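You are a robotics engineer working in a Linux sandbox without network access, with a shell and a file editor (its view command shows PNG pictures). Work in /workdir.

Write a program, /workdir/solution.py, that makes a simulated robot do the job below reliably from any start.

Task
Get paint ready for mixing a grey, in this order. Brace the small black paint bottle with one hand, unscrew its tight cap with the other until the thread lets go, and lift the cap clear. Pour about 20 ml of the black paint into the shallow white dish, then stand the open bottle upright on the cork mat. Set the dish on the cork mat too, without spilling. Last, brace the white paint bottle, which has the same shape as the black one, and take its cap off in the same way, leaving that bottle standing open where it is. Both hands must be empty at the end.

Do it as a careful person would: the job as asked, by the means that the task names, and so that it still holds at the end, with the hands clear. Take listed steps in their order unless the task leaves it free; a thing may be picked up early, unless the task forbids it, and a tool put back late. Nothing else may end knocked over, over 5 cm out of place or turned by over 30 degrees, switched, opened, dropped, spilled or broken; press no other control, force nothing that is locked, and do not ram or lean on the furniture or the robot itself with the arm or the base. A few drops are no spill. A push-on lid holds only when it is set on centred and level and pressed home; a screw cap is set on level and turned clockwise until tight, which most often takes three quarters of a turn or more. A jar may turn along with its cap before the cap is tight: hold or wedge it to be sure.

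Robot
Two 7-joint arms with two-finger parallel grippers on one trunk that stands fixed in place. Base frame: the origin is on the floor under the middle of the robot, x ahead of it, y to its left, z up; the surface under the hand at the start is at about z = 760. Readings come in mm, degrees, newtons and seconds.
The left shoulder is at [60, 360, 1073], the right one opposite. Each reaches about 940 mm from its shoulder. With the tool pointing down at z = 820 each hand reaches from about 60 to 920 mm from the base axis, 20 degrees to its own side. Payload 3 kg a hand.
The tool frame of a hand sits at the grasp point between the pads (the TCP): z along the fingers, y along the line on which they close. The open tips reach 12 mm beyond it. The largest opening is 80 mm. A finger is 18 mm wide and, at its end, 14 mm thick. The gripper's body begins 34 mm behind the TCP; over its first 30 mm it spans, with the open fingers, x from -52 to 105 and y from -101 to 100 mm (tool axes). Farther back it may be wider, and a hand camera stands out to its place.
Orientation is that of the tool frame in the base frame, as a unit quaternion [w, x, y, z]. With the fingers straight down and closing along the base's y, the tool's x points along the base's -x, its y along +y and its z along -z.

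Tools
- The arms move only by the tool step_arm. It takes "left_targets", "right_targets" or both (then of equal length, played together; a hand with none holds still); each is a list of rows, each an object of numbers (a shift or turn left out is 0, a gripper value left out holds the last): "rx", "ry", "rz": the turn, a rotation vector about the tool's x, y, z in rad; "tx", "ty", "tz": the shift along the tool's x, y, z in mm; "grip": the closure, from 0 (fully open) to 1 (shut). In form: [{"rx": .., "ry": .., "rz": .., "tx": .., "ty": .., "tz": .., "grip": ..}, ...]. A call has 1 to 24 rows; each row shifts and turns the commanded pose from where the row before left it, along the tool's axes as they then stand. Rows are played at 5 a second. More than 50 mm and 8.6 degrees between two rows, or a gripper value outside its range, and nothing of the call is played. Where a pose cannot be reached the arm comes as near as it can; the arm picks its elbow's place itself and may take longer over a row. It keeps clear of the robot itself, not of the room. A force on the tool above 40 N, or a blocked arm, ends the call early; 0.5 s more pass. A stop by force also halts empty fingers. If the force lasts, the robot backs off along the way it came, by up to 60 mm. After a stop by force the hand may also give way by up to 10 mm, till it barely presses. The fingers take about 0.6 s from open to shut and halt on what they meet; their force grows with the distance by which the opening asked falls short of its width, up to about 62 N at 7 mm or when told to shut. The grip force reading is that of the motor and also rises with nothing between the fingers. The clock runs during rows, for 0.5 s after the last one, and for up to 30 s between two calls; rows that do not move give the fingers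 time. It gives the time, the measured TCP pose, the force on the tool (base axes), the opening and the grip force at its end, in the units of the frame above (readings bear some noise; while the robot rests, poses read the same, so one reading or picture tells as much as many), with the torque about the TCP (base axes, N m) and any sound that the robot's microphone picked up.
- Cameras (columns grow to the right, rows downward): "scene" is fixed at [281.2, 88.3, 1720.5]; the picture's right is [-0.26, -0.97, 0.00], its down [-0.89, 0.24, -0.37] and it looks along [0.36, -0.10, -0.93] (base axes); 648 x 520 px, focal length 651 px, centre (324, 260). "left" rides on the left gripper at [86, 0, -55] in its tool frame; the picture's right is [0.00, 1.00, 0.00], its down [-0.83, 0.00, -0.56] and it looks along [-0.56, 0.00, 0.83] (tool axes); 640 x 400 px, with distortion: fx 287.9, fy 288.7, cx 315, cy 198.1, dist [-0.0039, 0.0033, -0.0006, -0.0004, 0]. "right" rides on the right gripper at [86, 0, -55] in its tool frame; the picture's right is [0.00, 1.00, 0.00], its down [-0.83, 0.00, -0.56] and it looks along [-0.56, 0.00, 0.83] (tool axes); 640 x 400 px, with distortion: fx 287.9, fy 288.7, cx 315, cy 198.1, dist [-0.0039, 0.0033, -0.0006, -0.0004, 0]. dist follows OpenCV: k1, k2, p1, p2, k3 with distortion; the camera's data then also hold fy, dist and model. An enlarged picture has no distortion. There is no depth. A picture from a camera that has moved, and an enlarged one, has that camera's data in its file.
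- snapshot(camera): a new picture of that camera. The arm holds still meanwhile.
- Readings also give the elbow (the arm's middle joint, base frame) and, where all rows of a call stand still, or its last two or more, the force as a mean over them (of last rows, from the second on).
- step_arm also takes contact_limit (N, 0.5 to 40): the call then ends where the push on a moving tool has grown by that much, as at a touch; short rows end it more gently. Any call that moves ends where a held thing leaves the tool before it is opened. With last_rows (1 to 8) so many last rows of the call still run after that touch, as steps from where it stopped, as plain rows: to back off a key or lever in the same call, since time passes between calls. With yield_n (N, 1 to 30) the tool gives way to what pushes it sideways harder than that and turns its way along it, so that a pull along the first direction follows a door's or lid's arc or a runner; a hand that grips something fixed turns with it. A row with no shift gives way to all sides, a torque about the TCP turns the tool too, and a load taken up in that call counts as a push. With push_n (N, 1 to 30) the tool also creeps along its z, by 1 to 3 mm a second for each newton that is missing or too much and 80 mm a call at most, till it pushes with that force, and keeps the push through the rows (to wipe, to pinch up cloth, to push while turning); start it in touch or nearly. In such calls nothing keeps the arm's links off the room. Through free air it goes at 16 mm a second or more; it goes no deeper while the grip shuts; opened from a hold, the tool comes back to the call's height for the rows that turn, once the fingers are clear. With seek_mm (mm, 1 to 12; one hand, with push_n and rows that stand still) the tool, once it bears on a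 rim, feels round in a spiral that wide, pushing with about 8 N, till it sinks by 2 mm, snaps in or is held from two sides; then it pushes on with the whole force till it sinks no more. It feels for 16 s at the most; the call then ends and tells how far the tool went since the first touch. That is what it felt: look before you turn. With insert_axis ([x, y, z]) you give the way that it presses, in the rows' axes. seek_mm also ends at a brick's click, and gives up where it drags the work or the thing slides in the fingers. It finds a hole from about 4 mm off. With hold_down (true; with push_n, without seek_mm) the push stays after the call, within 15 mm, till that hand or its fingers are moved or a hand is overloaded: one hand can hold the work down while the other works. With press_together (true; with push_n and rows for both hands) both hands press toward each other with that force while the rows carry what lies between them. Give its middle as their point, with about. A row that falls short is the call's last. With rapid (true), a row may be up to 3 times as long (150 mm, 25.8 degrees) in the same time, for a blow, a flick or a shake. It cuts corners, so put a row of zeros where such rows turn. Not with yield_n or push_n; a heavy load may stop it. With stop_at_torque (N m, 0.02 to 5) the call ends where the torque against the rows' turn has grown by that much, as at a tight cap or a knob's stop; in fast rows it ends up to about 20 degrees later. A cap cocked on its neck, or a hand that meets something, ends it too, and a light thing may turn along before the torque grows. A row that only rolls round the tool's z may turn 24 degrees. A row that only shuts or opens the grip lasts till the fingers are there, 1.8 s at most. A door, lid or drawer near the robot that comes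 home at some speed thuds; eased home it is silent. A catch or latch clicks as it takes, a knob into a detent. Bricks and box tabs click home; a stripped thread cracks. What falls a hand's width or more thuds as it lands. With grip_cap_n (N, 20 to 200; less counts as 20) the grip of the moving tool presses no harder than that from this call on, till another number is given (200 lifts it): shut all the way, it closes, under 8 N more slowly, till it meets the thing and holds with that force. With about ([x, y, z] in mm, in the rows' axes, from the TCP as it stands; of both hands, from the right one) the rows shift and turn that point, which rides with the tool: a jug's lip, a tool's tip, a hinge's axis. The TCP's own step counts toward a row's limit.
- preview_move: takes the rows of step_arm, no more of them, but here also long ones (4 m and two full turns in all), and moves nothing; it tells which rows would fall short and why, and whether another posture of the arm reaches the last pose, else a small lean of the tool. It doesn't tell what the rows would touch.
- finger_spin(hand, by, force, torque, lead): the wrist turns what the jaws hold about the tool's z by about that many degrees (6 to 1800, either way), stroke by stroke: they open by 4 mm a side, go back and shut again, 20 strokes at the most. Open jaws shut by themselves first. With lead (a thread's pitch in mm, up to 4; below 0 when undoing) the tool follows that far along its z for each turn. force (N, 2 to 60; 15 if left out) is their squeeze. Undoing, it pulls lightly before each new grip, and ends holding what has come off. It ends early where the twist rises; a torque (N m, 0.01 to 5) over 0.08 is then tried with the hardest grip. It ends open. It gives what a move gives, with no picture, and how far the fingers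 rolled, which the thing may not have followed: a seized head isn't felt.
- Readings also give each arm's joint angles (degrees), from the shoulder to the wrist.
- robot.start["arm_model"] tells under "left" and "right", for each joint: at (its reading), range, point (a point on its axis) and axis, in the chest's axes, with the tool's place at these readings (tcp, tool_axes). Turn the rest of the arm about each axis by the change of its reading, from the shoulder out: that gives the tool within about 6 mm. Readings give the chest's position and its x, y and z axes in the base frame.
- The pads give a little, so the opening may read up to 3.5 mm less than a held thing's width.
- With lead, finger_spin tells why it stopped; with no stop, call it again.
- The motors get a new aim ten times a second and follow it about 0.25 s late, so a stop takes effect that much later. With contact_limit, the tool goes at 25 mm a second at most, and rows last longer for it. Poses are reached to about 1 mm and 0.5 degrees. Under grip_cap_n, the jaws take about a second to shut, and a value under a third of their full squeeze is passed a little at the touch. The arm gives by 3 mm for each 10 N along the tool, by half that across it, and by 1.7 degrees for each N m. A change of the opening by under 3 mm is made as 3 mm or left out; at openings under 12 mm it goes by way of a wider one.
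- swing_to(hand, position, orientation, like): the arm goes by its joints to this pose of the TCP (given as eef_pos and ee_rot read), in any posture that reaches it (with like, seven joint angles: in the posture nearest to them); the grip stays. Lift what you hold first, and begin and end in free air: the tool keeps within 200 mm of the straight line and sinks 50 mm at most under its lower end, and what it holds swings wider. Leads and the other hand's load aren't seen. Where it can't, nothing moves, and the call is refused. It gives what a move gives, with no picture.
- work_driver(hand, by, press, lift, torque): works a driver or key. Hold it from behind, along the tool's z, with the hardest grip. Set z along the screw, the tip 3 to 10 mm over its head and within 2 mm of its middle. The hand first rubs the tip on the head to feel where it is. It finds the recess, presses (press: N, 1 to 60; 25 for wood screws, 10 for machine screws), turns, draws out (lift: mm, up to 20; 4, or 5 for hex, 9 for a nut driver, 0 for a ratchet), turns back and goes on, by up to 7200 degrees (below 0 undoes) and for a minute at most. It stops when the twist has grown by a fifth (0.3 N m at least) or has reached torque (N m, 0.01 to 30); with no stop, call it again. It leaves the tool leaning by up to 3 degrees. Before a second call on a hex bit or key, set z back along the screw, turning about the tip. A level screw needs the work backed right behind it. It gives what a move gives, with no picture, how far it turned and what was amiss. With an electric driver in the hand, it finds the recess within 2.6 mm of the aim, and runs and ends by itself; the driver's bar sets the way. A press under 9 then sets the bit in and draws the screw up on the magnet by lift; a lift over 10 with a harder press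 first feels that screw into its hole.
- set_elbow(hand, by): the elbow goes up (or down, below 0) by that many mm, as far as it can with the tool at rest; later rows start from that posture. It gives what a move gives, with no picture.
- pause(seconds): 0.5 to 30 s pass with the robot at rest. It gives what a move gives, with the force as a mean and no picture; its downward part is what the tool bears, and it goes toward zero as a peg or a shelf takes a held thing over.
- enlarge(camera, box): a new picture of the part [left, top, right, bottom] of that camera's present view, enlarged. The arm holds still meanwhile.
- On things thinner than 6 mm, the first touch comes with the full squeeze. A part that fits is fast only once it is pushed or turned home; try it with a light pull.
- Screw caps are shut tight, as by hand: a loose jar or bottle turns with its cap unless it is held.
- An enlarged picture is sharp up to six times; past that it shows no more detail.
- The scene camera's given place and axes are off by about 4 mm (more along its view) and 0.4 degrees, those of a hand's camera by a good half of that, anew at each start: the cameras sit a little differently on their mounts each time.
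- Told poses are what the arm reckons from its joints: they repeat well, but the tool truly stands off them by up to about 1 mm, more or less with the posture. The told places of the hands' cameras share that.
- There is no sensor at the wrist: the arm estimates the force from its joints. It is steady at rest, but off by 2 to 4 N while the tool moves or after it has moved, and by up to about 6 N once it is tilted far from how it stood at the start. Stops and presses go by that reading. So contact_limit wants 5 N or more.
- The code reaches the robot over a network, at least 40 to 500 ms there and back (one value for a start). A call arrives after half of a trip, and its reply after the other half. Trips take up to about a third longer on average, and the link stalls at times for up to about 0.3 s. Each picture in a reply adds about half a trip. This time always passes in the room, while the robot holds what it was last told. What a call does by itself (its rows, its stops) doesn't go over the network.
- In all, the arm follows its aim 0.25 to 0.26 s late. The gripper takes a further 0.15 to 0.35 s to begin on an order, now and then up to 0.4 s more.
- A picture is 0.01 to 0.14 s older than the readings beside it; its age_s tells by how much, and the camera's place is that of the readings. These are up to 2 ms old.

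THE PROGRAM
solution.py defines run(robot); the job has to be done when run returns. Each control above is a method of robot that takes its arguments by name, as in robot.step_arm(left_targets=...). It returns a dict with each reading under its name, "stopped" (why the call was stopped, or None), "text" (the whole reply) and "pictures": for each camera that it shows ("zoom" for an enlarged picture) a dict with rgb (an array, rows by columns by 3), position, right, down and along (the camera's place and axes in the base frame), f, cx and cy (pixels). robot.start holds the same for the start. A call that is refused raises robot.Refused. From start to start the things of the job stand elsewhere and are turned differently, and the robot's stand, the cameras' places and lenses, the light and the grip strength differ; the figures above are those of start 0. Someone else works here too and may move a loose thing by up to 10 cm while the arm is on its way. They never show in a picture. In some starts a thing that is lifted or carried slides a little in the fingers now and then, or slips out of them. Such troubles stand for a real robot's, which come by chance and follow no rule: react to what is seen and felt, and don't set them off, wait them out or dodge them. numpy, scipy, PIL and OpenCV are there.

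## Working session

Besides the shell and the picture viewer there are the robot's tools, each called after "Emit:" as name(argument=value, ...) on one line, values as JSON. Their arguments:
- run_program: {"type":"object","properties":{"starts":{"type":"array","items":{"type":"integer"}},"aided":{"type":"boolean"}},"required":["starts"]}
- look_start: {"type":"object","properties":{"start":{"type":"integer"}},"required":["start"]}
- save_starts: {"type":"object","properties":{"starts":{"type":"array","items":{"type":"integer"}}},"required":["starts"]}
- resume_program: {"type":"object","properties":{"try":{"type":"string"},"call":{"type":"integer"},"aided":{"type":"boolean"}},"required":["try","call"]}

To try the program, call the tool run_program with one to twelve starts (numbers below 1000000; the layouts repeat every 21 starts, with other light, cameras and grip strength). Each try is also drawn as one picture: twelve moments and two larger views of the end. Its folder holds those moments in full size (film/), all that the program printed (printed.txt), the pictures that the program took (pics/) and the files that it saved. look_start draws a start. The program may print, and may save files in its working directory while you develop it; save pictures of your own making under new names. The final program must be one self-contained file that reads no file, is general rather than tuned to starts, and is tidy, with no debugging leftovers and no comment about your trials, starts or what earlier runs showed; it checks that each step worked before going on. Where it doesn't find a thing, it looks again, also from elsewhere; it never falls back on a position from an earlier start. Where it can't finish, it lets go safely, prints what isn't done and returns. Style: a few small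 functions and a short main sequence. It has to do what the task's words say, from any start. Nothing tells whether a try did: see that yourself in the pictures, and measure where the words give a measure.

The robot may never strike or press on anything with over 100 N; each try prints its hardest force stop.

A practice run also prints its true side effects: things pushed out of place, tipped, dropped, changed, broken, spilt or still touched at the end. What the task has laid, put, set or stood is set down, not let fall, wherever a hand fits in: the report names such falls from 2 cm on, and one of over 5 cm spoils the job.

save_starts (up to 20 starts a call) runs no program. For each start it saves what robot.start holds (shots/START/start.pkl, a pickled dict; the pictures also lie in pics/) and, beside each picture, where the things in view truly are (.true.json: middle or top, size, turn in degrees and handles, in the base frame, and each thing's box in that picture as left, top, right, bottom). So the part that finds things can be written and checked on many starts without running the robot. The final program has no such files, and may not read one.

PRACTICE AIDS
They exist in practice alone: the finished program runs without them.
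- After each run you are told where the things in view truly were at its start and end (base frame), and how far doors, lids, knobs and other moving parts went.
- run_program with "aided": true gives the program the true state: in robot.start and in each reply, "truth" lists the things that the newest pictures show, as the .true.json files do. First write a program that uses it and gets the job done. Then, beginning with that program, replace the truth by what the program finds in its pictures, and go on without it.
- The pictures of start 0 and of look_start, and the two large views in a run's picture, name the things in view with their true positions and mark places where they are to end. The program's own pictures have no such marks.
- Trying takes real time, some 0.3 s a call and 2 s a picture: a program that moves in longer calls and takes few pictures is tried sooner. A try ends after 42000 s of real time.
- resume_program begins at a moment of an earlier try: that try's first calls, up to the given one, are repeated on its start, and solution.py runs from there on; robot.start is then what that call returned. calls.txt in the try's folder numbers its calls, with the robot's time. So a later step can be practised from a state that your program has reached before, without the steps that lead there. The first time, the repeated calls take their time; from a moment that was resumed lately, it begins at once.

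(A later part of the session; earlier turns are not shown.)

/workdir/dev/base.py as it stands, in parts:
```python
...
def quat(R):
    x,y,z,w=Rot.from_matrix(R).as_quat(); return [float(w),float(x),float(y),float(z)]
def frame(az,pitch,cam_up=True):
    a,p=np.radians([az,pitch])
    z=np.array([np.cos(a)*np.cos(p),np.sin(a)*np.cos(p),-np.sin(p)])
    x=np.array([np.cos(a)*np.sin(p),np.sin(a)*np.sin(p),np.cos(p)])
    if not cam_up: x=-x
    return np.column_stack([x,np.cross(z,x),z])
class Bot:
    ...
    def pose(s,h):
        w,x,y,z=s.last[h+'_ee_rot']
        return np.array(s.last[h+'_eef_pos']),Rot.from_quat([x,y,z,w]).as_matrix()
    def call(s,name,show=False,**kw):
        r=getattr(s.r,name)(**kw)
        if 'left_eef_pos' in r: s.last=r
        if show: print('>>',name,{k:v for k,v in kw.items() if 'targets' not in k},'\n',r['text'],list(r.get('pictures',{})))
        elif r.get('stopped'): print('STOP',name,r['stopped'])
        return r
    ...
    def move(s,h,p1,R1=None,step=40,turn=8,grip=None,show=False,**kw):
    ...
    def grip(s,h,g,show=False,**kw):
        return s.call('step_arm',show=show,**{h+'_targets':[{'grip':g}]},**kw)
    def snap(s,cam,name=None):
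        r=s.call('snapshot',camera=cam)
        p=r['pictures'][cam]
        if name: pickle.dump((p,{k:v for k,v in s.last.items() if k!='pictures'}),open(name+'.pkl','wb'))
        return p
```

```bash
cd /workdir; ls -R runs/003_start0 | head -60; head -c 3500 runs/003_start0/printed.txt; cat runs/003_start0/calls.txt | cut -c1-200
```

```text
runs/003_start0:
calls.txt
film
film.png
pics
printed.txt
side1.pkl
side2.pkl
side3.pkl
side4.pkl
solution.py

runs/003_start0/film:
00_0s.png
01_0s.png
02_3s.png
03_3s.png
04_9s.png
05_9s.png
06_16s.png
07_16s.png
08_23s.png
09_23s.png
10_23s.png
11_23s.png

runs/003_start0/pics:
000_left.json
000_left.png
000_right.json
000_right.png
000_scene.json
000_scene.png
002_scene.json
002_scene.png
008_right.json
008_right.png
009_zoom.json
009_zoom.png
011_right.json
011_right.png
014_right.json
014_right.png
016_right.json
016_right.png
>> step_arm {} 
 time_s: 2.8
left_eef_pos: [520.7, 150.3, 1050.3]
left_ee_rot: [0.001, -0.001, 1.0, 0.0]
left_wrist_force: [0.5, -0.7, 1.0]
left_wrist_torque: [0.03, 0.04, -0.1]
left_finger_gap: 80.0
left_grasp_force: 0.1
left_joint angles: [9.0, -6.0, 15.1, 128.6, 1.9, 57.2, 23.2]
left_elbow: [102.0, 331.1, 1395.9]
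right_eef_pos: [629.4, -206.0, 1096.1]
right_ee_rot: [0.0, 0.0, 1.0, 0.0]
right_wrist_force: [0.7, -0.2, 1.4]
right_wrist_torque: [0.06, 0.07, -0.06]
right_finger_gap: 80.0
right_grasp_force: 0.0
right_joint angles: [10.0, 6.3, 5.4, 106.9, -0.6, 66.8, 15.5]
right_elbow: [172.8, -332.0, 1378.1]
left joints allow a turn about the tool's z of: [230.0, -90.0]
chest position: [0.0, -0.0, 1073.1]
chest axes: [[1.0, 0.0, 0.0], [0.0, 1.0, 0.0], [0.0, 0.0, 1.0]] []
move left [ 520  150 1050] err [0.7 0.3 0.3] 0.2 [9.0, -6.0, 15.1, 128.6, 1.9, 57.2, 23.2] t 2.8
>> snapshot {'camera': 'scene'} 
 taken ['scene']
{'stopped': <class 'NoneType'>, 'text': <class 'str'>, 'taken': <class 'str'>, 'truth': <class 'list'>, 'pictures': <class 'dict'>}
>> preview_move {} 
 right hand would fall short: row 1 (row 1: the arm would meet the other arm; short by 112.0 mm and 0.0 degrees; no clear posture reaches the last pose from here) []
>> preview_move {} 
 every row is in reach []
>> preview_move {} 
 right hand would fall short: row 1 (row 1: the arm is stretched; short by 415.0 mm and 0.0 degrees; no clear posture reaches the last pose from here) []
>> swing_to {'hand': 'right', 'position': [520, -110, 1180], 'orientation': [0.33196652562014933, -0.6243382303428862, 0.6243382303428863, 0.33196652562014933]} 
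 time_s: 8.7
left_eef_pos: [520.7, 150.4, 1050.3]
left_ee_rot: [0.001, -0.001, 1.0, 0.0]
left_wrist_force: [0.1, -0.1, 1.6]
left_wrist_torque: [0.02, 0.02, -0.16]
left_finger_gap: 80.0
left_grasp_force: 0.0
left_joint angles: [9.0, -6.0, 15.1, 128.6, 1.8, 57.2, 23.2]
left_elbow: [102.0, 331.1, 1395.9]
right_eef_pos: [520.3, -110.0, 1180.1]
right_ee_rot: [0.332, -0.623, 0.625, 0.331]
right_wrist_force: [1.6, -0.3, 1.0]
right_wrist_torque: [0.13, -0.17, -0.17]
right_finger_gap: 80.0
right_grasp_force: 0.0
right_joint angles: [73.1, -25.6, -51.4, 131.4, 42.6, 50.0, -93.1]
right_elbow: [94.9, -465.1, 1380.1]
chest position: [0.0, 0.1, 1073.1]
chest axes: [[1.0, 0.0, 0.0], [0.0, 1.0, -0.0001], [0.0, 0.0001, 1.0]] []
>> enlarge {'camera': 'right', 'box': [160, 50, 480, 300]} 
 1.59 times; it has an f, cx and cy of its own ['zoom']
move left [ 520  150 1050] err [-0.6 -0.8  0.5] 0.4 [7.1, -6.0, 17.2, 128.4, 2.0, 57.6, 67.8] t 13.0
move left [ 520  150 1050] err [-0.2  0.2 -0.5] 0.4 [4.9, -6.3, 19.2, 128.9, 2.4, 56.8, 113.0] t 15.9
move left [ 520  150 1050] err [ 0.4  0.5 -1. ] 124.9 [-85.5, -98.6, 61.9, 121.2, 82.7, 118.6, 118.7] t 19.9
>> pause {'seconds': 1} 
 time_s: 22.6
left_eef_pos: [520.2, 150.4, 1049.4]
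left_ee_rot: [0.002, 0.954, -0.3, 0.0]
left_wrist_force: [-0.2, -0.5, 0.6]
left_mean force: [-0.23, -0.41, 0.56]
left_wrist_torque: [0.18, -0.02, -0.09]
left_finger_gap: 80.0
left_grasp_force: 0.0
left_joint angles: [-85.5, -98.5, 61.9, 121.2, 82.7, 118.6, 118.7]
left_elbow: [108.0, 37.0, 1065.2]
right_eef_pos: [520.3, -110.2, 1180.1]
right_ee_rot: [0.332, -0.623, 0.625, 0.331]
right_wrist_force: [0.6, -0.1, 1.3]
right_mean force: [0.61, -0.03, 1.17]
right_wrist_torque: [-0.07, -0.29, -0.2]
right_finger_gap: 80.0
right_grasp_force: 0.0
right_joint angles: [73.1, -25.6, -51.3, 131.3, 42.6, 50.0, -93.0]
right_elbow: [94.9, -465.1, 1380.1]
ches1 2.8 s step_arm
2 3.3 s snapshot
3 4.0 s preview_move
4 4.5 s preview_move
5 5.0 s preview_move
6 8.7 s swing_to
7 9.1 s snapshot
8 9.8 s enlarge
9 13.0 s step_arm
10 13.4 s snapshot
11 15.9 s step_arm
12 16.3 s snapshot
13 19.9 s step_arm
14 20.4 s snapshot
15 22.6 s pause
```

View /workdir/runs/003_start0/film.png

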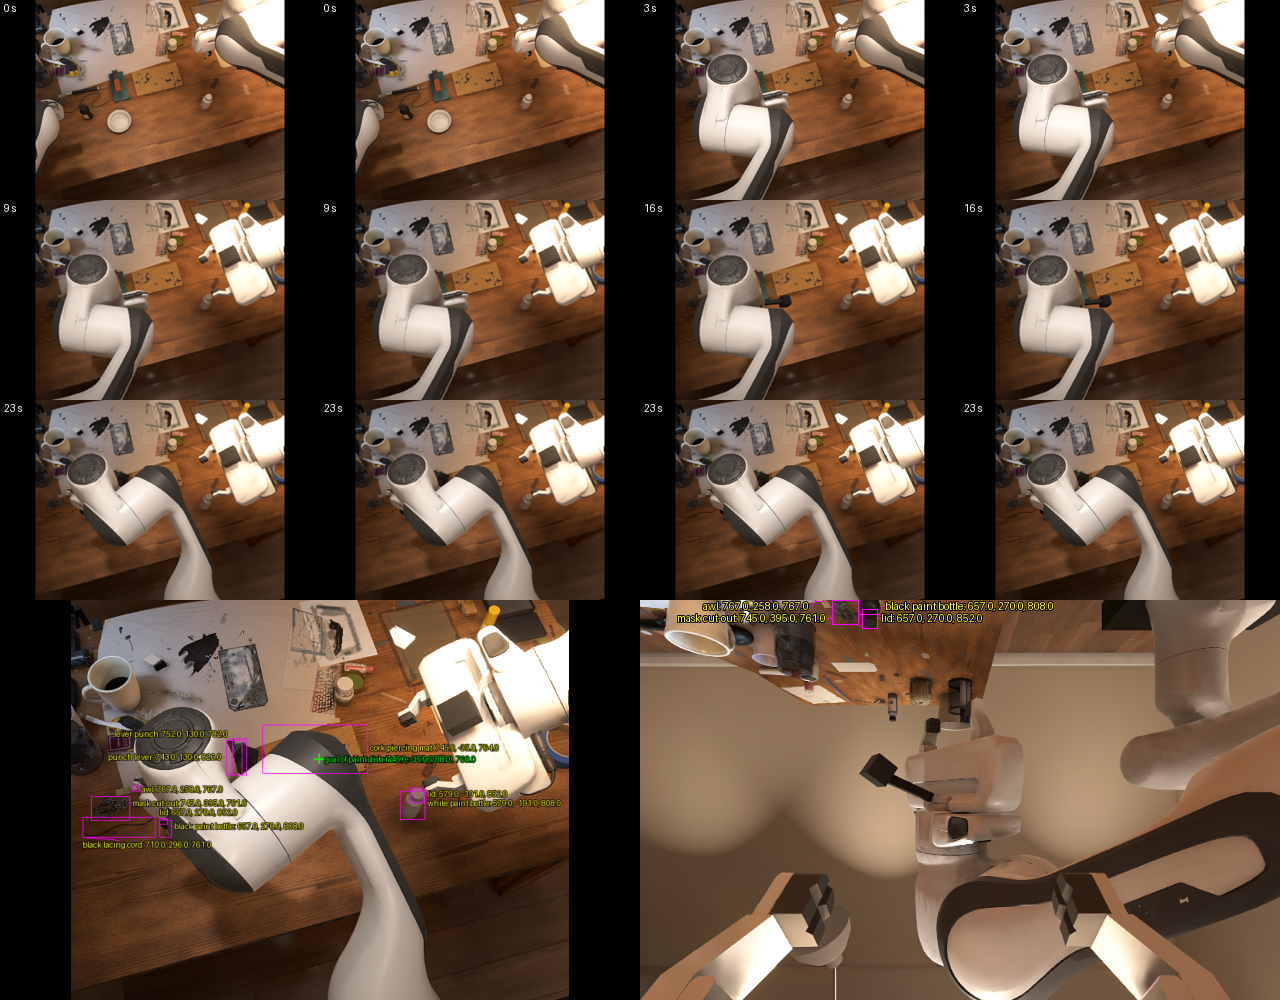

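```bash
cd /workdir; cat > dev/geo.py <<'E'
import pickle,numpy as np,cv2
from scipy.spatial.transform import Rotation as Rot
def proj(p,X):
    d=np.atleast_2d(X)-p['position']; z=d@p['along']
    return np.c_[p['cx']+p['f']*(d@p['right'])/z,p['cy']+p.get('fy',p['f'])*(d@p['down'])/z]
ims=[]
for n,ax in (('side1',0),('side3',1)):
    p,l=pickle.load(open(f'runs/003_start0/{n}.pkl','rb'))
    w,x,y,z=l['left_ee_rot']; R=Rot.from_quat([x,y,z,w]).as_matrix(); P=np.array(l['left_eef_pos'])
    S=4
    im=cv2.resize(p['rgb'],None,fx=S,fy=S,interpolation=cv2.INTER_CUBIC)
    for a in range(-120,121,20):
        for c in range(-240,21,20):
            u=proj(p,P+R[:,ax]*a+R[:,2]*c)[0]
            cv2.circle(im,tuple(np.int32((u+.5)*S)),3,(255,0,0) if a==0 or c==0 else (0,255,0),-1)
    ims.append(im[60*S:360*S,190*S:450*S][::-1,::-1])
cv2.imwrite('pics/geo.png',np.hstack(ims)[:,:,::-1])
E
python3 dev/geo.py
```

```text
(no output)
```

View /workdir/pics/geo.png

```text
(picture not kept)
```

```bash
cd /workdir; cat > dev/e2.py <<'E'
def zoom(b,cam,box,name):
    r=b.call('enlarge',camera=cam,box=[int(v) for v in box])
    p=r['pictures']['zoom']
    pickle.dump((p,{k:v for k,v in b.last.items() if k!='pictures'}),open(name+'.pkl','wb'))
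def proj(p,X):
    d=np.atleast_2d(X)-p['position']; z=d@p['along']
    return np.c_[p['cx']+p['f']*(d@p['right'])/z,p['cy']+p.get('fy',p['f'])*(d@p['down'])/z]
def run(robot):
    b=Bot(robot)
    zoom(b,'right',[100,250,260,380],'padA')
    zoom(b,'right',[380,250,540,380],'padB')
    # side look at white bottle, camera down so that it looks level
    R=frame(0,56,False)
    b.move('right',[520,-191,850],R)
    p=b.snap('right','w1')
    u=proj(p,[579,-191,810])[0]; print(u)
    zoom(b,'right',[u[0]-130,max(0,u[1]-130),u[0]+130,min(400,u[1]+130)],'w1z')
    b.move('right',[450,-191,850],frame(0,45,False))
    p=b.snap('right','w2')
    u=proj(p,[579,-191,810])[0]; print(u)
    zoom(b,'right',[u[0]-100,max(0,u[1]-100),u[0]+100,min(400,u[1]+100)],'w2z')
    b.move('left',[490,200,850],frame(0,45,False))
    p=b.snap('left','d1')
    u=proj(p,[598,156,770])[0]; print(u)
    zoom(b,'left',[u[0]-100,max(0,u[1]-70),u[0]+100,min(400,u[1]+70)],'d1z')
    u=proj(p,[657,270,810])[0]; print(u)
    zoom(b,'left',[u[0]-100,max(0,u[1]-100),u[0]+100,min(400,u[1]+100)],'b1z')
E
cat dev/base.py dev/e2.py > solution.py
```

```text
(no output)
```

Emit:
run_program(starts=[0])

```text
start 0: the program ran to its end; ended at 17 s after 12 calls; force stops 0; side effects: none; picture: runs/004_start0/film.png
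truly, at the start (base frame, mm): black paint bottle middle [657.0, 270.0, 808.0], turned 141.0 degrees; paint dish middle [598.0, 156.0, 773.0], turned 6.0 degrees; cork piercing mat top [745.0, -35.0, 768.0], turned 90.0 degrees; white paint bottle middle [579.0, -191.0, 808.0], turned 122.0 degrees; lid middle [657.0, 270.0, 852.0], turned 141.0 degrees; lid middle [579.0, -191.0, 852.0], turned 122.0 degrees; black lacing cord middle [710.0, 296.0, 761.0]; mask cut-out middle [745.0, 395.0, 761.0], turned -180.0 degrees; awl middle [767.0, 258.0, 767.0], turned -93.0 degrees; punch lever middle [743.0, 130.0, 826.0], turned to -0.0 degrees (shut 0.0, open 24.0); lid middle [871.0, -136.0, 818.0], turned -120.0 degrees; cork piercing mat middle [745.0, -35.0, 764.0], turned 90.0 degrees; rinse jar middle [869.0, 435.0, 813.0], turned 90.0 degrees; blank tag middle [785.0, -350.0, 761.0], turned 90.0 degrees; medium jar middle [871.0, -136.0, 790.0], turned -120.0 degrees; lever punch middle [752.0, 130.0, 782.0], turned 90.0 degrees
truly, at the end (base frame, mm): black paint bottle middle [657.0, 270.0, 808.0], turned 141.0 degrees; paint dish middle [598.0, 156.0, 773.0], turned 6.0 degrees; cork piercing mat top [745.0, -35.0, 768.0], turned 90.0 degrees; white paint bottle middle [579.0, -191.0, 808.0], turned 122.0 degrees; lid middle [579.0, -191.0, 852.0], turned 122.0 degrees; lid middle [657.0, 270.0, 852.0], turned 141.0 degrees; black lacing cord middle [710.0, 296.0, 761.0]; punch lever middle [743.0, 130.0, 826.0], turned to -0.0 degrees (shut 0.0, open 24.0); lever punch middle [752.0, 130.0, 782.0], turned 90.0 degrees; awl middle [767.0, 258.0, 767.0], turned -93.0 degrees; punch pin middle [793.0, 130.0, 787.0], slid to -0.0 (shut 0.0, open 6.0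); mask cut-out middle [745.0, 395.0, 761.0], turned -180.0 degrees; cork piercing mat middle [745.0, -35.0, 764.0], turned 90.0 degrees; blank tag middle [785.0, -350.0, 761.0], turned 90.0 degrees; long eyelash yarn middle [893.0, 280.0, 761.0]; masking tape middle [640.0, -560.0, 773.0], turned 90.0 degrees
truly, parts that move: punch lever turns from 0 (shut) to 24 (open) degrees: -0 at the start, -0 to -0 on the way, -0 at the end; binder clip handle turns from 0 (shut) to 32 (open) degrees: -0 at the start, -0 to -0 on the way, -0 at the end; punch pin slides from 0 (shut) to 6 (open) mm: -0 at the start, -0 to -0 on the way, -0 at the end
move right [ 520 -191  850] err [ 0.1 -0.4  0. ] 0.1 [105.6, 52.3, -66.5, 140.6, 117.8, 19.9, -56.3] t 6.2
[317.70114966 243.15542636]
move right [ 450 -191  850] err [ 0.5 -0.6 -0.1] 0.3 [124.7, 62.5, -68.1, 150.3, 145.6, 19.4, -65.3] t 9.0
[316.0670207 230.5781602]
move left [490 200 850] err [ 0.3 -0.1  0.1] 0.2 [-65.0, 46.2, 77.0, 153.6, -136.6, 53.4, 118.6] t 14.3
[256.79553371 173.77546352]
[391.77533676 233.40250343]
```

```bash
cd /workdir; python3 - <<'E'
import pickle,numpy as np,cv2
ims=[]
for n in ['padA','padB','w1z','w2z','d1z','b1z']:
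    p,l=pickle.load(open(f'runs/004_start0/{n}.pkl','rb'))
    print(n,p['rgb'].shape,p['f'],p['cx'],p['cy'],list(p))
    im=np.zeros((640,640,3),np.uint8); a=p['rgb']
    if n.startswith('pad'): a=(255*(a/255.)**.5).astype(np.uint8)
    s=640/max(a.shape); a=cv2.resize(a,None,fx=s,fy=s)[::-1,::-1]
    im[:a.shape[0],:a.shape[1]]=a; ims.append(im)
cv2.imwrite('pics/z.png',np.vstack([np.hstack(ims[:3]),np.hstack(ims[3:])])[:,:,::-1])
E
```

```text
padA (397, 640, 3) 879.0 732.3 -158.3 ['position', 'right', 'down', 'along', 'f', 'cx', 'cy', 'age_s', 'rgb']
padB (397, 640, 3) 877.8 -123.2 -158.1 ['position', 'right', 'down', 'along', 'f', 'cx', 'cy', 'age_s', 'rgb']
w1z (397, 640, 3) 439.8 316.6 129.5 ['position', 'right', 'down', 'along', 'f', 'cx', 'cy', 'age_s', 'rgb']
w2z (397, 640, 3) 571.8 317.8 134.8 ['position', 'right', 'down', 'along', 'f', 'cx', 'cy', 'age_s', 'rgb']
d1z (397, 640, 3) 817.8 487.5 269.3 ['position', 'right', 'down', 'along', 'f', 'cx', 'cy', 'age_s', 'rgb']
b1z (397, 640, 3) 571.6 168.5 128.8 ['position', 'right', 'down', 'along', 'f', 'cx', 'cy', 'age_s', 'rgb']
```

View /workdir/pics/z.png

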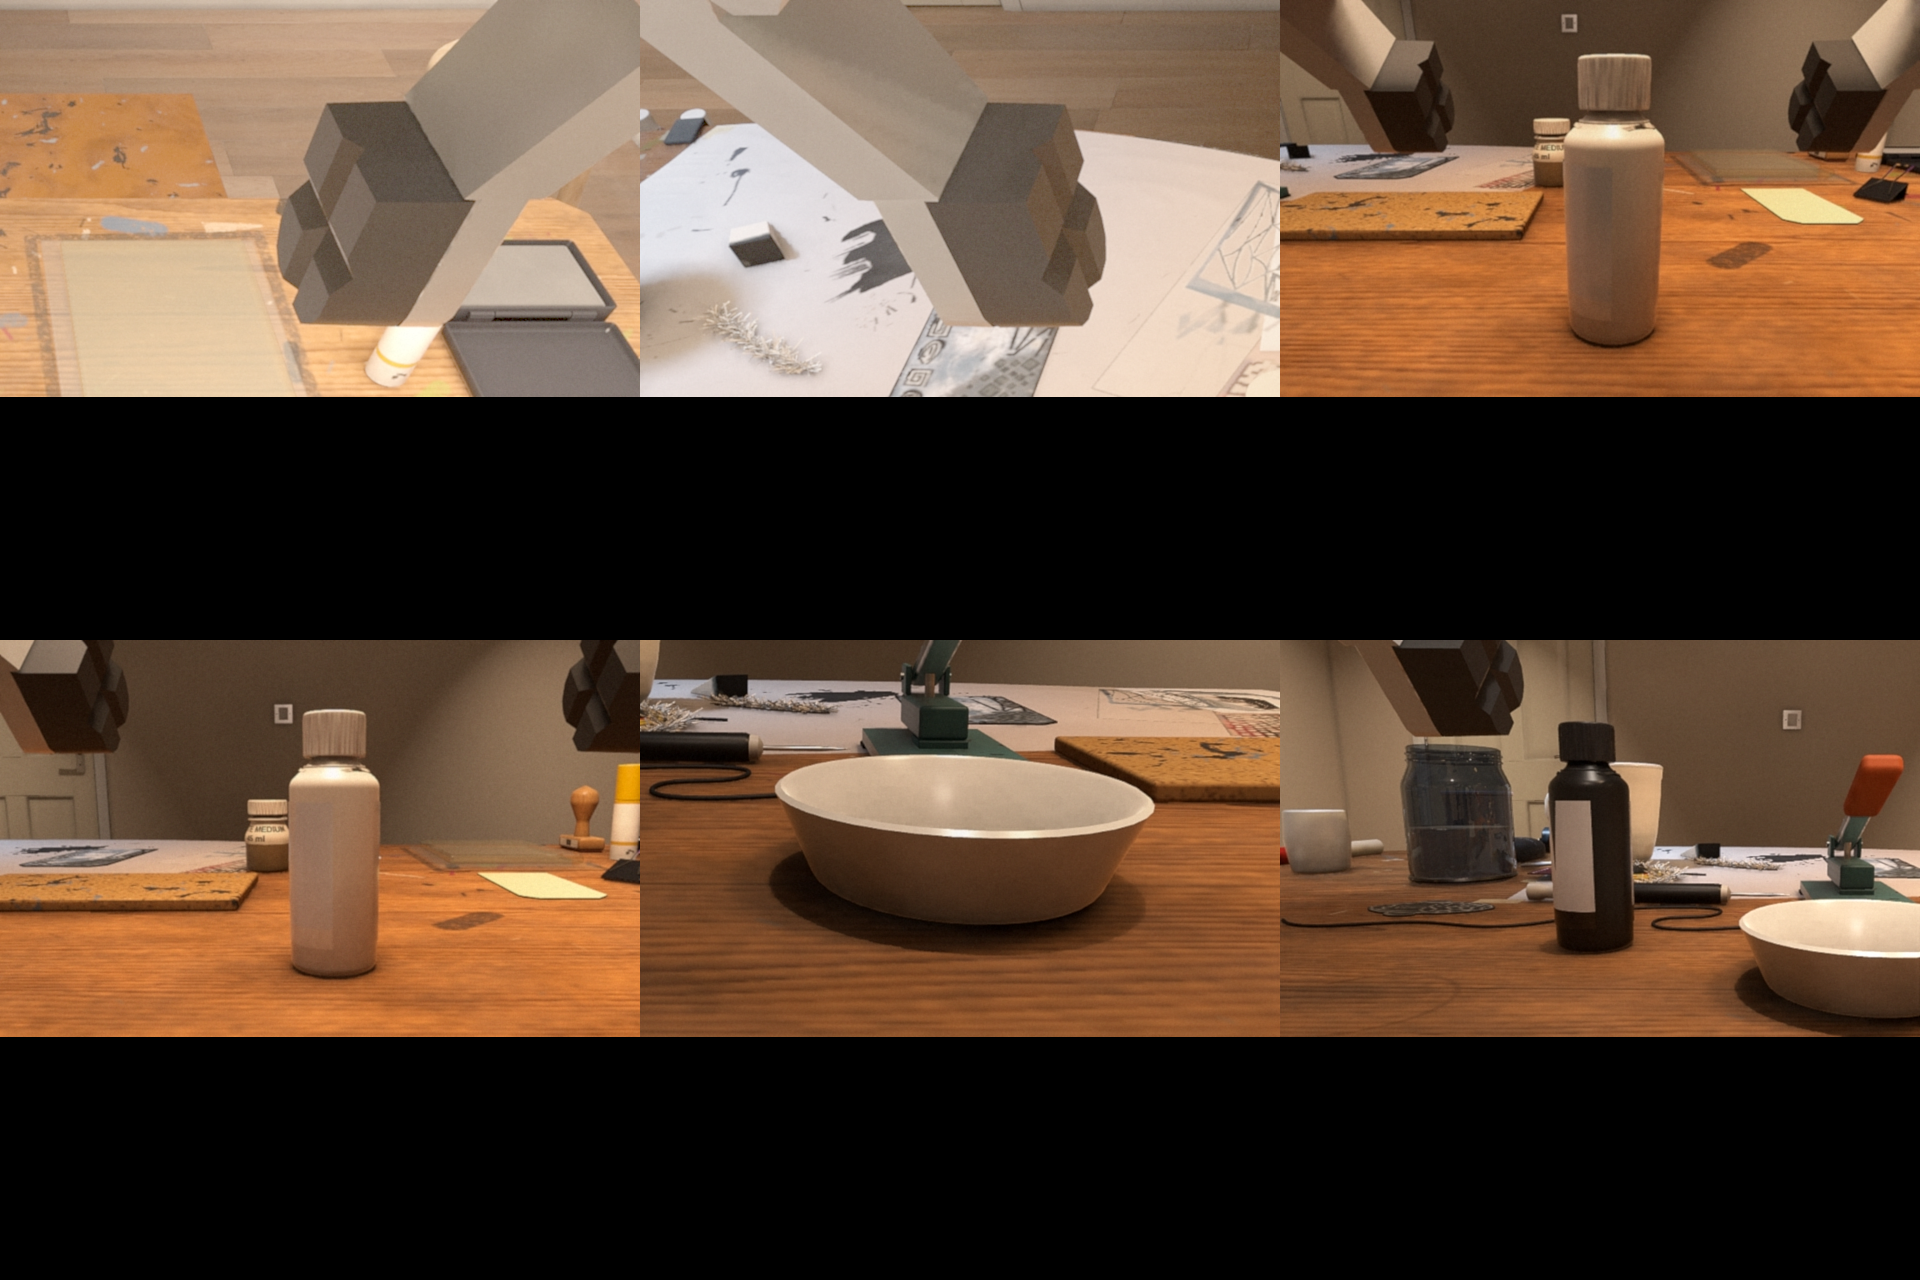

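```bash
cd /workdir; cat > dev/geo2.py <<'E'
import pickle,numpy as np,cv2
def proj(p,X):
    d=np.atleast_2d(X)-p['position']; z=d@p['along']
    return np.c_[p['cx']+p['f']*(d@p['right'])/z,p['cy']+p.get('fy',p['f'])*(d@p['down'])/z]
ims=[]
a=np.linspace(0,2*np.pi,60)
for n,c,prof in (('w2z',[579,-191],[(16,0),(17.5,4),(17.5,74),(13,81),(12,84),(12,100)]),('d1z',[598,156],[(36,0),(45,25),(42,25)])):
    p,l=pickle.load(open(f'runs/004_start0/{n}.pkl','rb'))
    S=3
    im=cv2.resize(p['rgb'],None,fx=S,fy=S,interpolation=cv2.INTER_CUBIC)
    for r,h in prof:
        for u in proj(p,np.c_[c[0]+r*np.cos(a),c[1]+r*np.sin(a),760+h+0*a]):
            cv2.circle(im,tuple(np.int32(u*S)),1,(0,255,0),-1)
    im=im[::-1,::-1]
    ims.append(im[100:1100,750:1250] if n=='w2z' else im[100:1100,300:1700])
cv2.imwrite('pics/geo.png',np.hstack(ims)[:,:,::-1])
E
python3 dev/geo2.py; cat runs/004_start0/calls.txt; python3 - <<'E'
import pickle,numpy as np
for s in (0,1,7):
    st=pickle.load(open(f'/workdir/shots/{s}/start.pkl','rb'))
    for h in ('left','right'):
        m=st['arm_model'][h]; P=np.array(m['point']); A=np.array(m['axis'])
        print(h,np.round(np.linalg.norm(np.diff(np.vstack([P,m['tcp']]),axis=0),axis=1),1),m['at'],m['range'][6])
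E
```

```text
1 0.3 s enlarge
2 1.1 s enlarge
3 6.2 s step_arm
4 6.7 s snapshot
5 7.4 s enlarge
6 9.0 s step_arm
7 9.4 s snapshot
8 10.1 s enlarge
9 14.3 s step_arm
10 14.8 s snapshot
11 15.5 s enlarge
12 16.2 s enlarge
left [  0.  316.   82.5 392.8   0.  138.5 100. ] [-2.45, -6.13, 0.91, 130.85, 0.14, 55.19, -1.53] [-209.0, 119.0]
right [  0.  316.   82.4 392.8   0.  138.6 100. ] [9.99, 6.27, 5.37, 106.93, -0.64, 66.83, 15.56] [-209.0, 119.0]
left [  0.  316.   82.5 392.8   0.  138.5 100. ] [29.12, -6.5, 4.73, 127.74, 0.66, 58.8, 33.57] [-209.0, 119.0]
right [  0.  316.   82.5 392.8   0.  138.6 100. ] [-0.58, -16.44, -0.2, 128.7, -0.08, 67.79, -0.77] [-209.0, 119.0]
left [  0.  316.   82.5 392.8   0.  138.5 100. ] [10.26, -9.85, 6.53, 129.65, 1.31, 60.03, 16.04] [-209.0, 119.0]
right [  0.  316.   82.5 392.7   0.  138.5 100. ] [7.77, -18.69, 8.31, 135.0, 2.94, 63.62, 14.26] [-209.0, 119.0]
```

View /workdir/pics/geo.png

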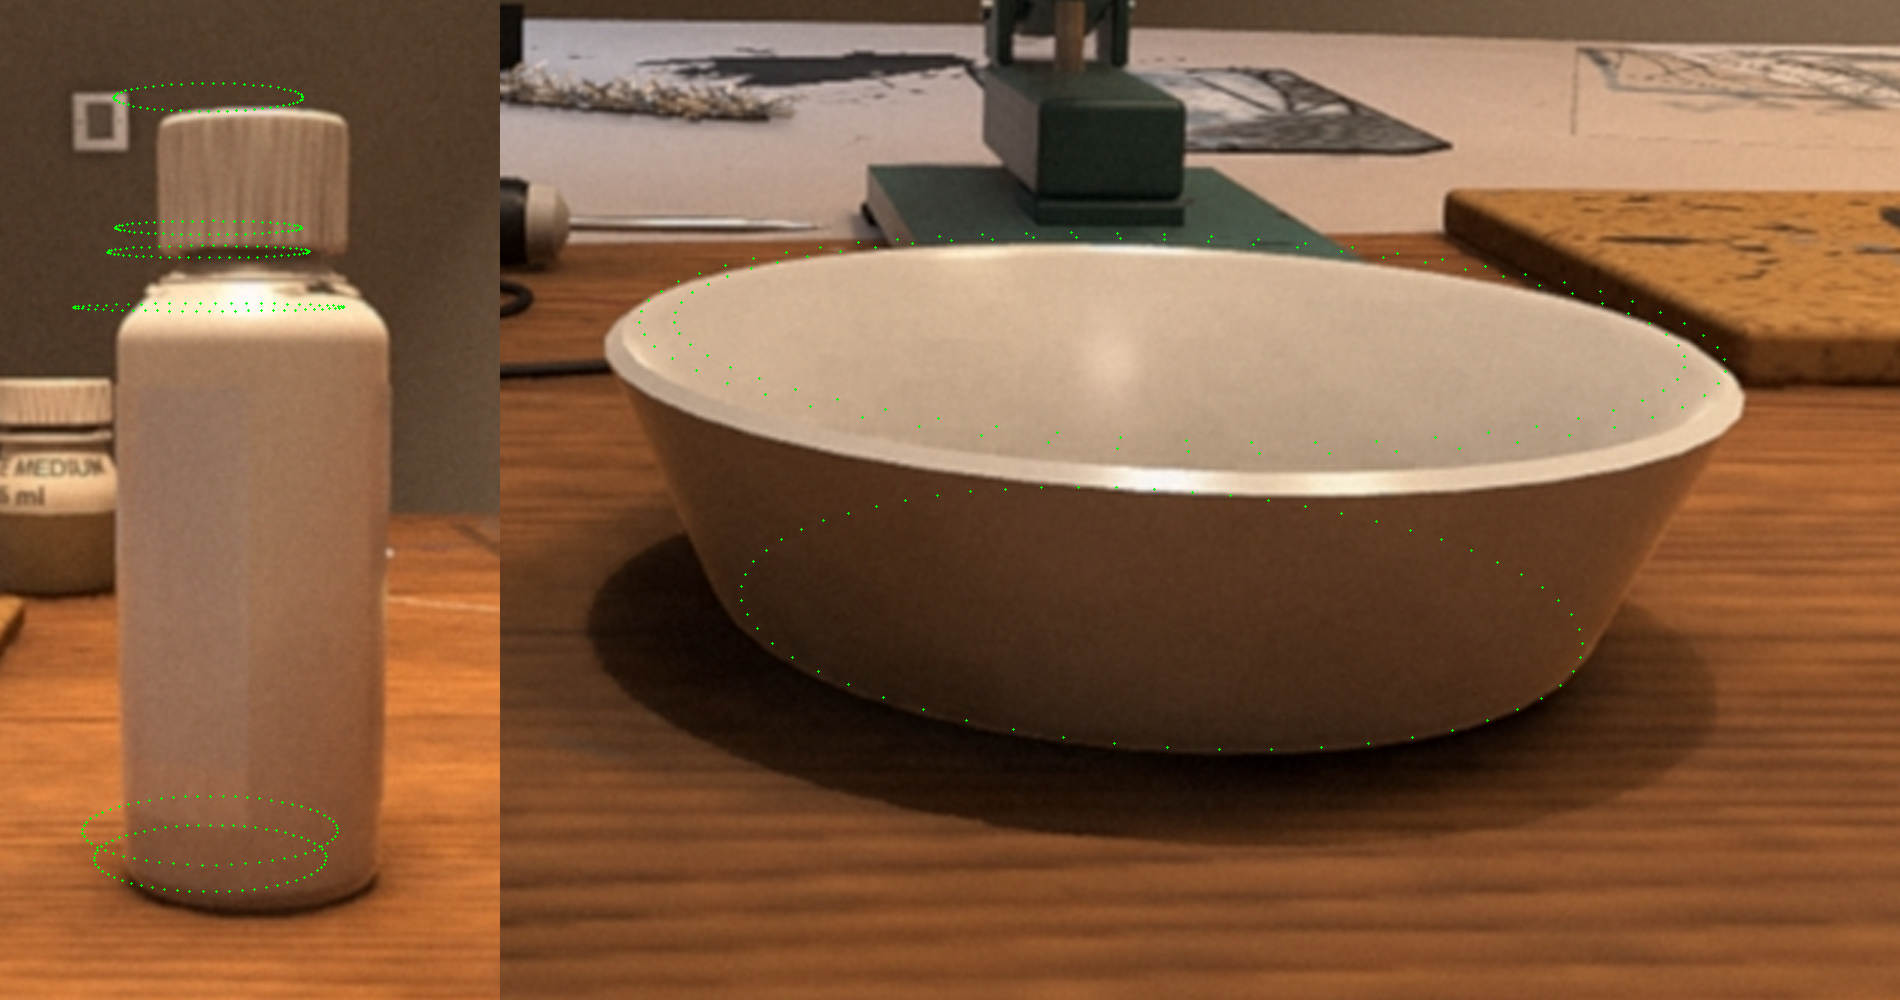

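```bash
cd /workdir; cat > dev/kin.py <<'E'
import numpy as np
from scipy.spatial.transform import Rotation as Rot
UP=np.array([0.,0,1])
SIDE={'left':-1,'right':1}
SHOULDER={'left':np.array([60,360,1073.]),'right':np.array([60,-360,1073.])}
LOW=np.array([-164,-99,-164,6,-164,-33,-209.]); HIGH=np.array([164,99,164,174,164,179,119.])
LINKS=np.array([[0,0,0],[0,0,0],[0,0,0],[82.5,0,316],[-82.5,0,384],[0,0,0],[-88,0,207.]])
def unit(v): return v/np.linalg.norm(v,axis=-1,keepdims=True)
def dot(a,b): return (a*b).sum(-1)
def spin(axis,deg):
    a=np.radians(deg); c,s=np.cos(a),np.sin(a)
    R=np.zeros(np.shape(a)+(3,3)); i,j=(axis+1)%3,(axis+2)%3
    R[...,axis,axis]=1; R[...,i,i]=c; R[...,j,j]=c; R[...,j,i]=s; R[...,i,j]=-s
    return R
def chain(hand,q):
    q=np.asarray(q,float); p=SHOULDER[hand]+np.zeros(q.shape[:-1]+(3,)); R=np.eye(3); out=[]
    for i in range(7):
        p=p+R@LINKS[i]
        R=R@(spin(1,q[...,i]) if i%2 else spin(2,SIDE[hand]*q[...,i]))
        out.append((p,R))
    return out
def postures(hand,p,R,q7):
    """all solutions: shape (4,len(q7),7), nan if none"""
    s=SIDE[hand]; q7=np.asarray(q7,float)
    R6=R@spin(2,-s*q7)
    w=np.einsum('...ji,...j->...i',R6,p-R6@LINKS[6]-SHOULDER[hand])
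    a,b=np.linalg.norm(LINKS[3]),np.linalg.norm(LINKS[4])
    with np.errstate(invalid='ignore'):
        q4=np.degrees(np.arccos((dot(w,w)-a*a-b*b)/(2*a*b))+np.arctan2(82.5,316)+np.arctan2(82.5,384))
        v=LINKS[3]@spin(1,q4)+LINKS[4]
        bend=np.arccos(v[...,2]/np.hypot(w[...,0],w[...,2]))
    out=[]
    for k in (1,-1):
        q6=np.degrees(-np.arctan2(w[...,0],w[...,2])+k*bend); q6=(q6+107)%360-107
        u=np.einsum('...ij,...j->...i',spin(1,q6),w)
        q5=np.degrees(np.arctan2(v[...,1],v[...,0])-np.arctan2(u[...,1],u[...,0])); q5=(q5+180)%360-180
        R3=R6@spin(1,-q6)@spin(2,-q5)@spin(1,-q4)
        for m in (1,-1):
            q1=np.degrees(np.arctan2(m*R3[...,1,2],m*R3[...,0,2]))
            q2=m*np.degrees(np.arccos(np.clip(R3[...,2,2],-1,1)))
            q3=np.degrees(np.arctan2(m*R3[...,2,1],-m*R3[...,2,0]))
            out.append(np.stack([s*q1,q2,s*q3,q4,s*q5,q6,q7+0*q1],-1))
    return np.array(out)
def frame(az,pitch):
    """camera up / forward; pitch 0 level, 90 down"""
    return spin(2,az)@spin(1,90+pitch)@spin(2,180)
E
cat > dev/t1.py <<'E'
import pickle
from kin import *
st=pickle.load(open('../shots/3/start.pkl','rb'))
for h in SIDE:
    q=st[h+'_joint angles']; p,R=chain(h,q)[-1]
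    print(h,p,st[h+'_eef_pos'],R.round(3),chain(h,q)[3][0],st[h+'_elbow'])
    print(postures(h,p,R,np.array([q[6]])).round(1),q)
for h,q,p in [('right',[105.6, 52.3, -66.5, 140.6, 117.8, 19.9, -56.3],[520,-191,850]),('left',[-65.0, 46.2, 77.0, 153.6, -136.6, 53.4, 118.6],[490,200,850])]:
    P,R=chain(h,q)[-1]; print(P,p); print(postures(h,P,R,np.array([q[6]])).round(1))
print(frame(0,0).round(2),frame(90,90).round(2))
E
cd dev; python3 t1.py
```

```text
left [ 465.71587321  302.65439137 1043.61837714] [465.8, 303.1, 1043.9] [[-1.     0.    -0.001]
 [ 0.     1.     0.   ]
 [ 0.001  0.    -1.   ]] [  16.48167265  356.75943227 1396.66325696] [16.0, 356.8, 1397.1]
[[[ 8.300e+00  1.443e+02  1.799e+02  1.461e+02  1.781e+02  1.818e+02
    6.500e+00]]

 [[-1.717e+02 -1.443e+02 -1.000e-01  1.461e+02  1.781e+02  1.818e+02
    6.500e+00]]

 [[-1.763e+02  2.220e+01 -1.758e+02  1.461e+02  1.900e+00  5.610e+01
    6.500e+00]]

 [[ 3.700e+00 -2.220e+01  4.200e+00  1.461e+02  1.900e+00  5.610e+01
    6.500e+00]]] [3.7, -22.2, 4.2, 146.1, 1.9, 56.1, 6.5]
right [ 629.21923124 -224.01305206 1059.07541194] [629.0, -223.7, 1059.2] [[-1.     0.001  0.   ]
 [ 0.001  1.     0.   ]
 [-0.     0.    -1.   ]] [ 177.60746089 -334.60695411 1376.6213569 ] [177.0, -335.0, 1377.0]
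[[[  13.1  130.6  179.8  111.5 -179.4  160.9   13.9]]

 [[-166.9 -130.6   -0.2  111.5 -179.4  160.9   13.9]]

 [[   9.1    7.     4.5  111.5   -0.6   61.5   13.9]]

 [[-170.9   -7.  -175.5  111.5   -0.6   61.5   13.9]]] [9.1, 7.0, 4.5, 111.5, -0.6, 61.5, 13.9]
[ 520.11351915 -190.86797072  849.718125  ] [520, -191, 850]
[[[ 105.6   52.3  -66.5  140.6  117.8   19.9  -56.3]]

 [[ -74.4  -52.3  113.5  140.6  117.8   19.9  -56.3]]

 [[ -28.    51.6   66.1  140.6   62.2  -60.3  -56.3]]

 [[ 152.   -51.6 -113.9  140.6   62.2  -60.3  -56.3]]]
[489.69936454 199.28190823 850.06820446] [490, 200, 850]
[[[ -65.    46.2   77.   153.6 -136.6   53.4  118.6]]

 [[ 115.   -46.2 -103.   153.6 -136.6   53.4  118.6]]

 [[ 103.5   91.5  -81.8  153.6  -43.4  -61.5  118.6]]

 [[ -76.5  -91.5   98.2  153.6  -43.4  -61.5  118.6]]]
[[-0. -0.  1.]
 [ 0. -1.  0.]
 [ 1.  0.  0.]] [[-0.  1.  0.]
 [ 1.  0.  0.]
 [ 0.  0. -1.]]
```

```bash
cd /workdir/dev; cat > t2.py <<'E'
from kin import *
import itertools
cam=spin(1,-34)
BOX=[(np.array([0,0,-67.]),np.eye(3),np.array([20,102,33.])),
     (np.array([-40,0,-63.]),np.eye(3),np.array([12,20,16.])),
     (np.array([92,0,-65.]),cam,np.array([15,15,11.5])),
     (np.array([55,0,-82.]),spin(1,-22),np.array([30,6,4.])),
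     (np.array([0,0,-195.]),np.eye(3),np.array([44,44,90.]))]
def fingers(gap): return [(np.array([0,s*(gap/2+7),0.]),np.eye(3),np.array([9,7,12.])) for s in(1,-1)]+[(np.array([0,s*(gap/2+15),-23.]),np.eye(3),np.array([10.5,11,11.])) for s in(1,-1)]
def pts(B):
    out=[]
    for c,R,h in B:
        g=np.stack(np.meshgrid(*[np.linspace(-a,a,int(a/2)+2) for a in h],indexing='ij'),-1).reshape(-1,3)
        g=g[(np.abs(np.abs(g)-h)<1e-6).any(1)]; out.append(c+g@R.T)
    return np.vstack(out)
def sdf(B,P):
    return min(np.linalg.norm(np.maximum(np.abs((P-c)@R)-h,0),axis=1).min() for c,R,h in B)
A=pts(BOX[:4]+fingers(35)); Bc=BOX+fingers(36)
for th,back in ((0,0),(3,0),(5,0),(10,0),(15,0),(20,0)):
    R=frame(0,th); P=A@R.T; h=-P[:,2].min()+7; P=P+[0,0,h]-back*R[:,2]
    print('brace pitch',th,'h',round(h,1))
    for name in('cube','cam'):
        row=[]
        for phi in (0,15,20,25,30,35,40,50):
            ok=[]
            for al in range(0,90,5):
                Rc=frame(180+al,90-phi)
                if name=='cube': Rc=Rc@spin(2,180)
                d=sdf(Bc,(P-[0,0,97])@Rc)
                if d<8: break
                ok.append(al)
            row.append((phi,max(ok) if ok else None))
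        print('   ',name,row)
E
python3 t2.py
```

```text
brace pitch 0 h 59.0
    cube [(0, None), (15, 0), (20, 55), (25, 55), (30, 55), (35, 55), (40, 50), (50, 50)]
    cam [(0, None), (15, None), (20, None), (25, 55), (30, 55), (35, 55), (40, 50), (50, 50)]
brace pitch 3 h 56.5
    cube [(0, None), (15, None), (20, 0), (25, 55), (30, 55), (35, 50), (40, 50), (50, 45)]
    cam [(0, None), (15, None), (20, None), (25, 55), (30, 55), (35, 50), (40, 50), (50, 45)]
brace pitch 5 h 54.7
    cube [(0, None), (15, None), (20, None), (25, 20), (30, 55), (35, 50), (40, 50), (50, 45)]
    cam [(0, None), (15, None), (20, 55), (25, 55), (30, 55), (35, 50), (40, 50), (50, 45)]
brace pitch 10 h 50.0
    cube [(0, None), (15, None), (20, None), (25, None), (30, 20), (35, 50), (40, 50), (50, 45)]
    cam [(0, None), (15, 35), (20, 45), (25, 55), (30, 55), (35, 50), (40, 50), (50, 45)]
brace pitch 15 h 45.1
    cube [(0, None), (15, None), (20, None), (25, None), (30, None), (35, 15), (40, 45), (50, 65)]
    cam [(0, None), (15, 15), (20, 30), (25, 40), (30, 50), (35, 55), (40, 65), (50, 75)]
brace pitch 20 h 39.8
    cube [(0, None), (15, None), (20, None), (25, None), (30, None), (35, None), (40, 15), (50, 50)]
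    cam [(0, None), (15, None), (20, None), (25, 10), (30, 25), (35, 40), (40, 50), (50, 70)]
```

```bash
cd /workdir/dev; cat >> kin.py <<'E'
def beads(joint,a,b,r,n):
    return [(joint,*p,r) for p in np.linspace(a,b,n)]
BODY=np.array(
    beads(0,[0,0,-280],[0,0,-90],75,3)+beads(1,[0,-65,0],[0,65,0],65,2)+beads(2,[0,0,100],[0,0,230],62,3)
    +beads(3,[0,-55,0],[0,55,0],62,2)+beads(4,[0,0,-290],[0,0,-210],60,2)+beads(4,[0,60,-150],[0,85,-70],48,3)
    +beads(4,[0,0,0],[0,75,0],58,3)+beads(5,[-88,0,-42],[-88,0,70],47,4)+beads(6,[0,-60,-128],[0,-60,-128],30,1)
    +beads(6,[0,-84,-53],[0,84,-53],22,7)+beads(6,[0,-84,-84],[0,84,-84],22,7)+beads(6,[-35,-8,-63],[-35,8,-63],20,2)
    +beads(6,[92,0,-65],[92,0,-65],21,1)+beads(6,[55,0,-82],[55,0,-82],12,1))
def spheres(hand,q):
    c=chain(hand,q); loc=BODY[:,1:4]*[1,SIDE[hand],1]
    return np.stack([c[int(j)][0]+c[int(j)][1]@l for j,l in zip(BODY[:,0],loc)],-2)
def slack(q): return np.minimum(q-LOW,HIGH-q).min(-1)
def options(hand,p,R,m=6):
    q=postures(hand,np.asarray(p,float),R,np.arange(-205,118,3.)).reshape(-1,7)
    return q[slack(q)>m]
E
cat > t3.py <<'E'
from kin import *
import sys
th=float(sys.argv[1]); h=float(sys.argv[2])
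arm=(BODY[:,0]>=3)&(BODY[:,0]<=4)
for pos in [(400,-30),(400,250),(457,144),(550,-360),(600,-240),(720,-290),(600,0),(745,-85),(795,-85),(600,200)]:
    s=''
    for az in range(-90,181,10):
        q=options('right',[*pos,760+h],frame(az,th))
        if len(q):
            S=spheres('right',q); cl=(S[...,2]-BODY[:,4]-760)[:,arm].min(1)
            q=q[cl>20]
        if len(q): s+=' %d:%d'%(az,slack(q).max())
    print(pos,s)
E
python3 t3.py 8 53
```

```text
(400, -30)  -90:42 -80:45 -70:49 -60:52 -50:55 -40:53 -30:46 -20:40 -10:35 0:32 10:31 20:29 30:27 40:19 50:18 60:27 70:30 80:32 90:33 100:35 110:41 120:47 130:54 140:55 150:52 160:48 170:45 180:41
(400, 250)  -30:27 -20:34 -10:36 0:44 10:48 20:49 30:41 40:29 50:14 70:12 80:27 90:40 100:48 110:48 120:45 130:38 140:36 150:28 160:16
(457, 144)  -60:20 -50:30 -40:37 -30:43 -20:47 -10:50 0:54 10:51 20:42 30:30 40:16 50:8 60:12 70:25 80:39 90:49 100:54 110:52 120:43 130:43 140:39 150:33 160:25
(550, -360)  -90:55 -80:53 -70:46 -60:40 -50:36 -40:34 -30:33 -20:30 -10:22 0:16 10:21 20:30 30:33 40:34 50:36 60:40 70:46 80:53 90:55 100:52 110:49 120:45 130:41 140:37 150:33 160:30 170:28 180:27
(600, -240)  -90:44 -80:48 -70:52 -60:56 -50:52 -40:47 -30:44 -20:42 -10:32 0:20 10:12 20:14 30:25 40:38 50:43 60:45 70:49 80:50 90:54 100:50 110:46 120:42 130:37 140:31 150:23
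(720, -290)  -90:30 -80:37 -70:41 -60:41 -50:50 -40:51 -30:47 -20:36 -10:21 0:10 10:6 20:18 30:33 40:44 50:51 60:51 70:45 80:43 90:38 100:32 110:23
(600, 0)  -70:27 -60:35 -50:40 -40:44 -30:46 -20:52 -10:52 0:46 10:33 20:18 30:9 40:9 50:22 60:36 70:47 80:51 90:52 100:44 110:43 120:39 130:33 140:25
(745, -85)  -60:26 -50:30 -40:37 -30:43 -20:45 -10:41 0:31 10:16 30:11 40:26 50:38 60:44 70:44 80:40 90:31 100:29 110:16
(795, -85)  -40:30 -30:36 -20:40 -10:39 0:31 10:15 30:14 40:29 50:39 60:40 70:37 80:32 90:21
(600, 200)  -20:26 -10:34 0:39 10:41 20:37 30:24 40:9 60:21 70:35 80:41 90:40 100:36 110:29 120:22
```

```bash
cd /workdir/dev; cat > e3.py <<'E'
def truth(r,names=('black paint bottle','lid','paint dish')):
    for t in r.get('truth',[]):
        if t['name'] in names: print('   T',{k:v for k,v in t.items() if k not in('box',)})
def best(h,p,R,near=None):
    q=options(h,p,R); S=spheres(h,q); arm=(BODY[:,0]>=3)&(BODY[:,0]<=4)
    cl=(S[...,2]-BODY[:,4]-760)[:,arm].min(1)
    sc=np.minimum(slack(q),30)+np.minimum(cl,60)-.1*np.abs(q[:,[0,2]]).sum(1)
    return q[sc.argmax()]
def swing(b,h,p,R):
    q=best(h,p,R); r=b.call('swing_to',hand=h,position=[float(v) for v in p],orientation=quat(R),like=[float(v) for v in q])
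    print('swing',h,q.round(0),b.last[h+'_joint angles'],b.pose(h)[0]-p,b.last['time_s'])
def brief(b,tag):
    l=b.last; print(tag,l['time_s'],*[(l[h+'_eef_pos'],l[h+'_wrist_force'],l[h+'_wrist_torque'],l[h+'_finger_gap'],l[h+'_grasp_force']) for h in SIDE],l['stopped'],{k:v for k,v in l.items() if 'sound' in k or 'hear' in k})
def run(robot):
    b=Bot(robot); B=np.array([457,144,760.])
    R=frame(-90,8)
    swing(b,'left',B+[0,70,200],R)
    b.move('left',B+[0,70,53],R)
    b.snap('left','pre')
    b.move('left',B+[0,0,53],R,step=12)
    b.grip('left',1.0,show=True); 
    b.snap('left','held')
    C=B+97*UP
    swing(b,'right',C+[0,-40,100],frame(90,60))
    b.move('right',C+[0,0,0]-25*frame(90,60)[:,2],frame(90,60),step=12,grip=.5)
    b.snap('right','cap')
    b.move('right',C,frame(90,60),step=8,grip=.5)
    truth(b.call('snapshot',camera='scene'))
    def arc(a0,a1,step=8,**kw):
        n=int(np.ceil(abs(a1-a0)/step)); Rm=b.pose('right')[1]
        rv=Rm.T@UP*np.radians(a1-a0)/n
        r=b.call('step_arm',right_targets=[dict(rx=rv[0],ry=rv[1],rz=rv[2])]*n,**kw)
        print('   q',b.last['right_joint angles'])
    b.move('right',C,frame(45,60))
    for k in range(6):
        b.grip('right',1.0); brief(b,'shut')
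        arc(0,30,step=5); brief(b,'30')
        arc(0,60); brief(b,'90')
        print(b.last['text'].split('\n')[17:])
        truth(b.call('snapshot',camera='right'))
        b.grip('right',.55); brief(b,'open')
        b.move('right',C,frame(45,60))
E
cat base.py kin.py e3.py > ../solution.py
```

```text
(no output)
```

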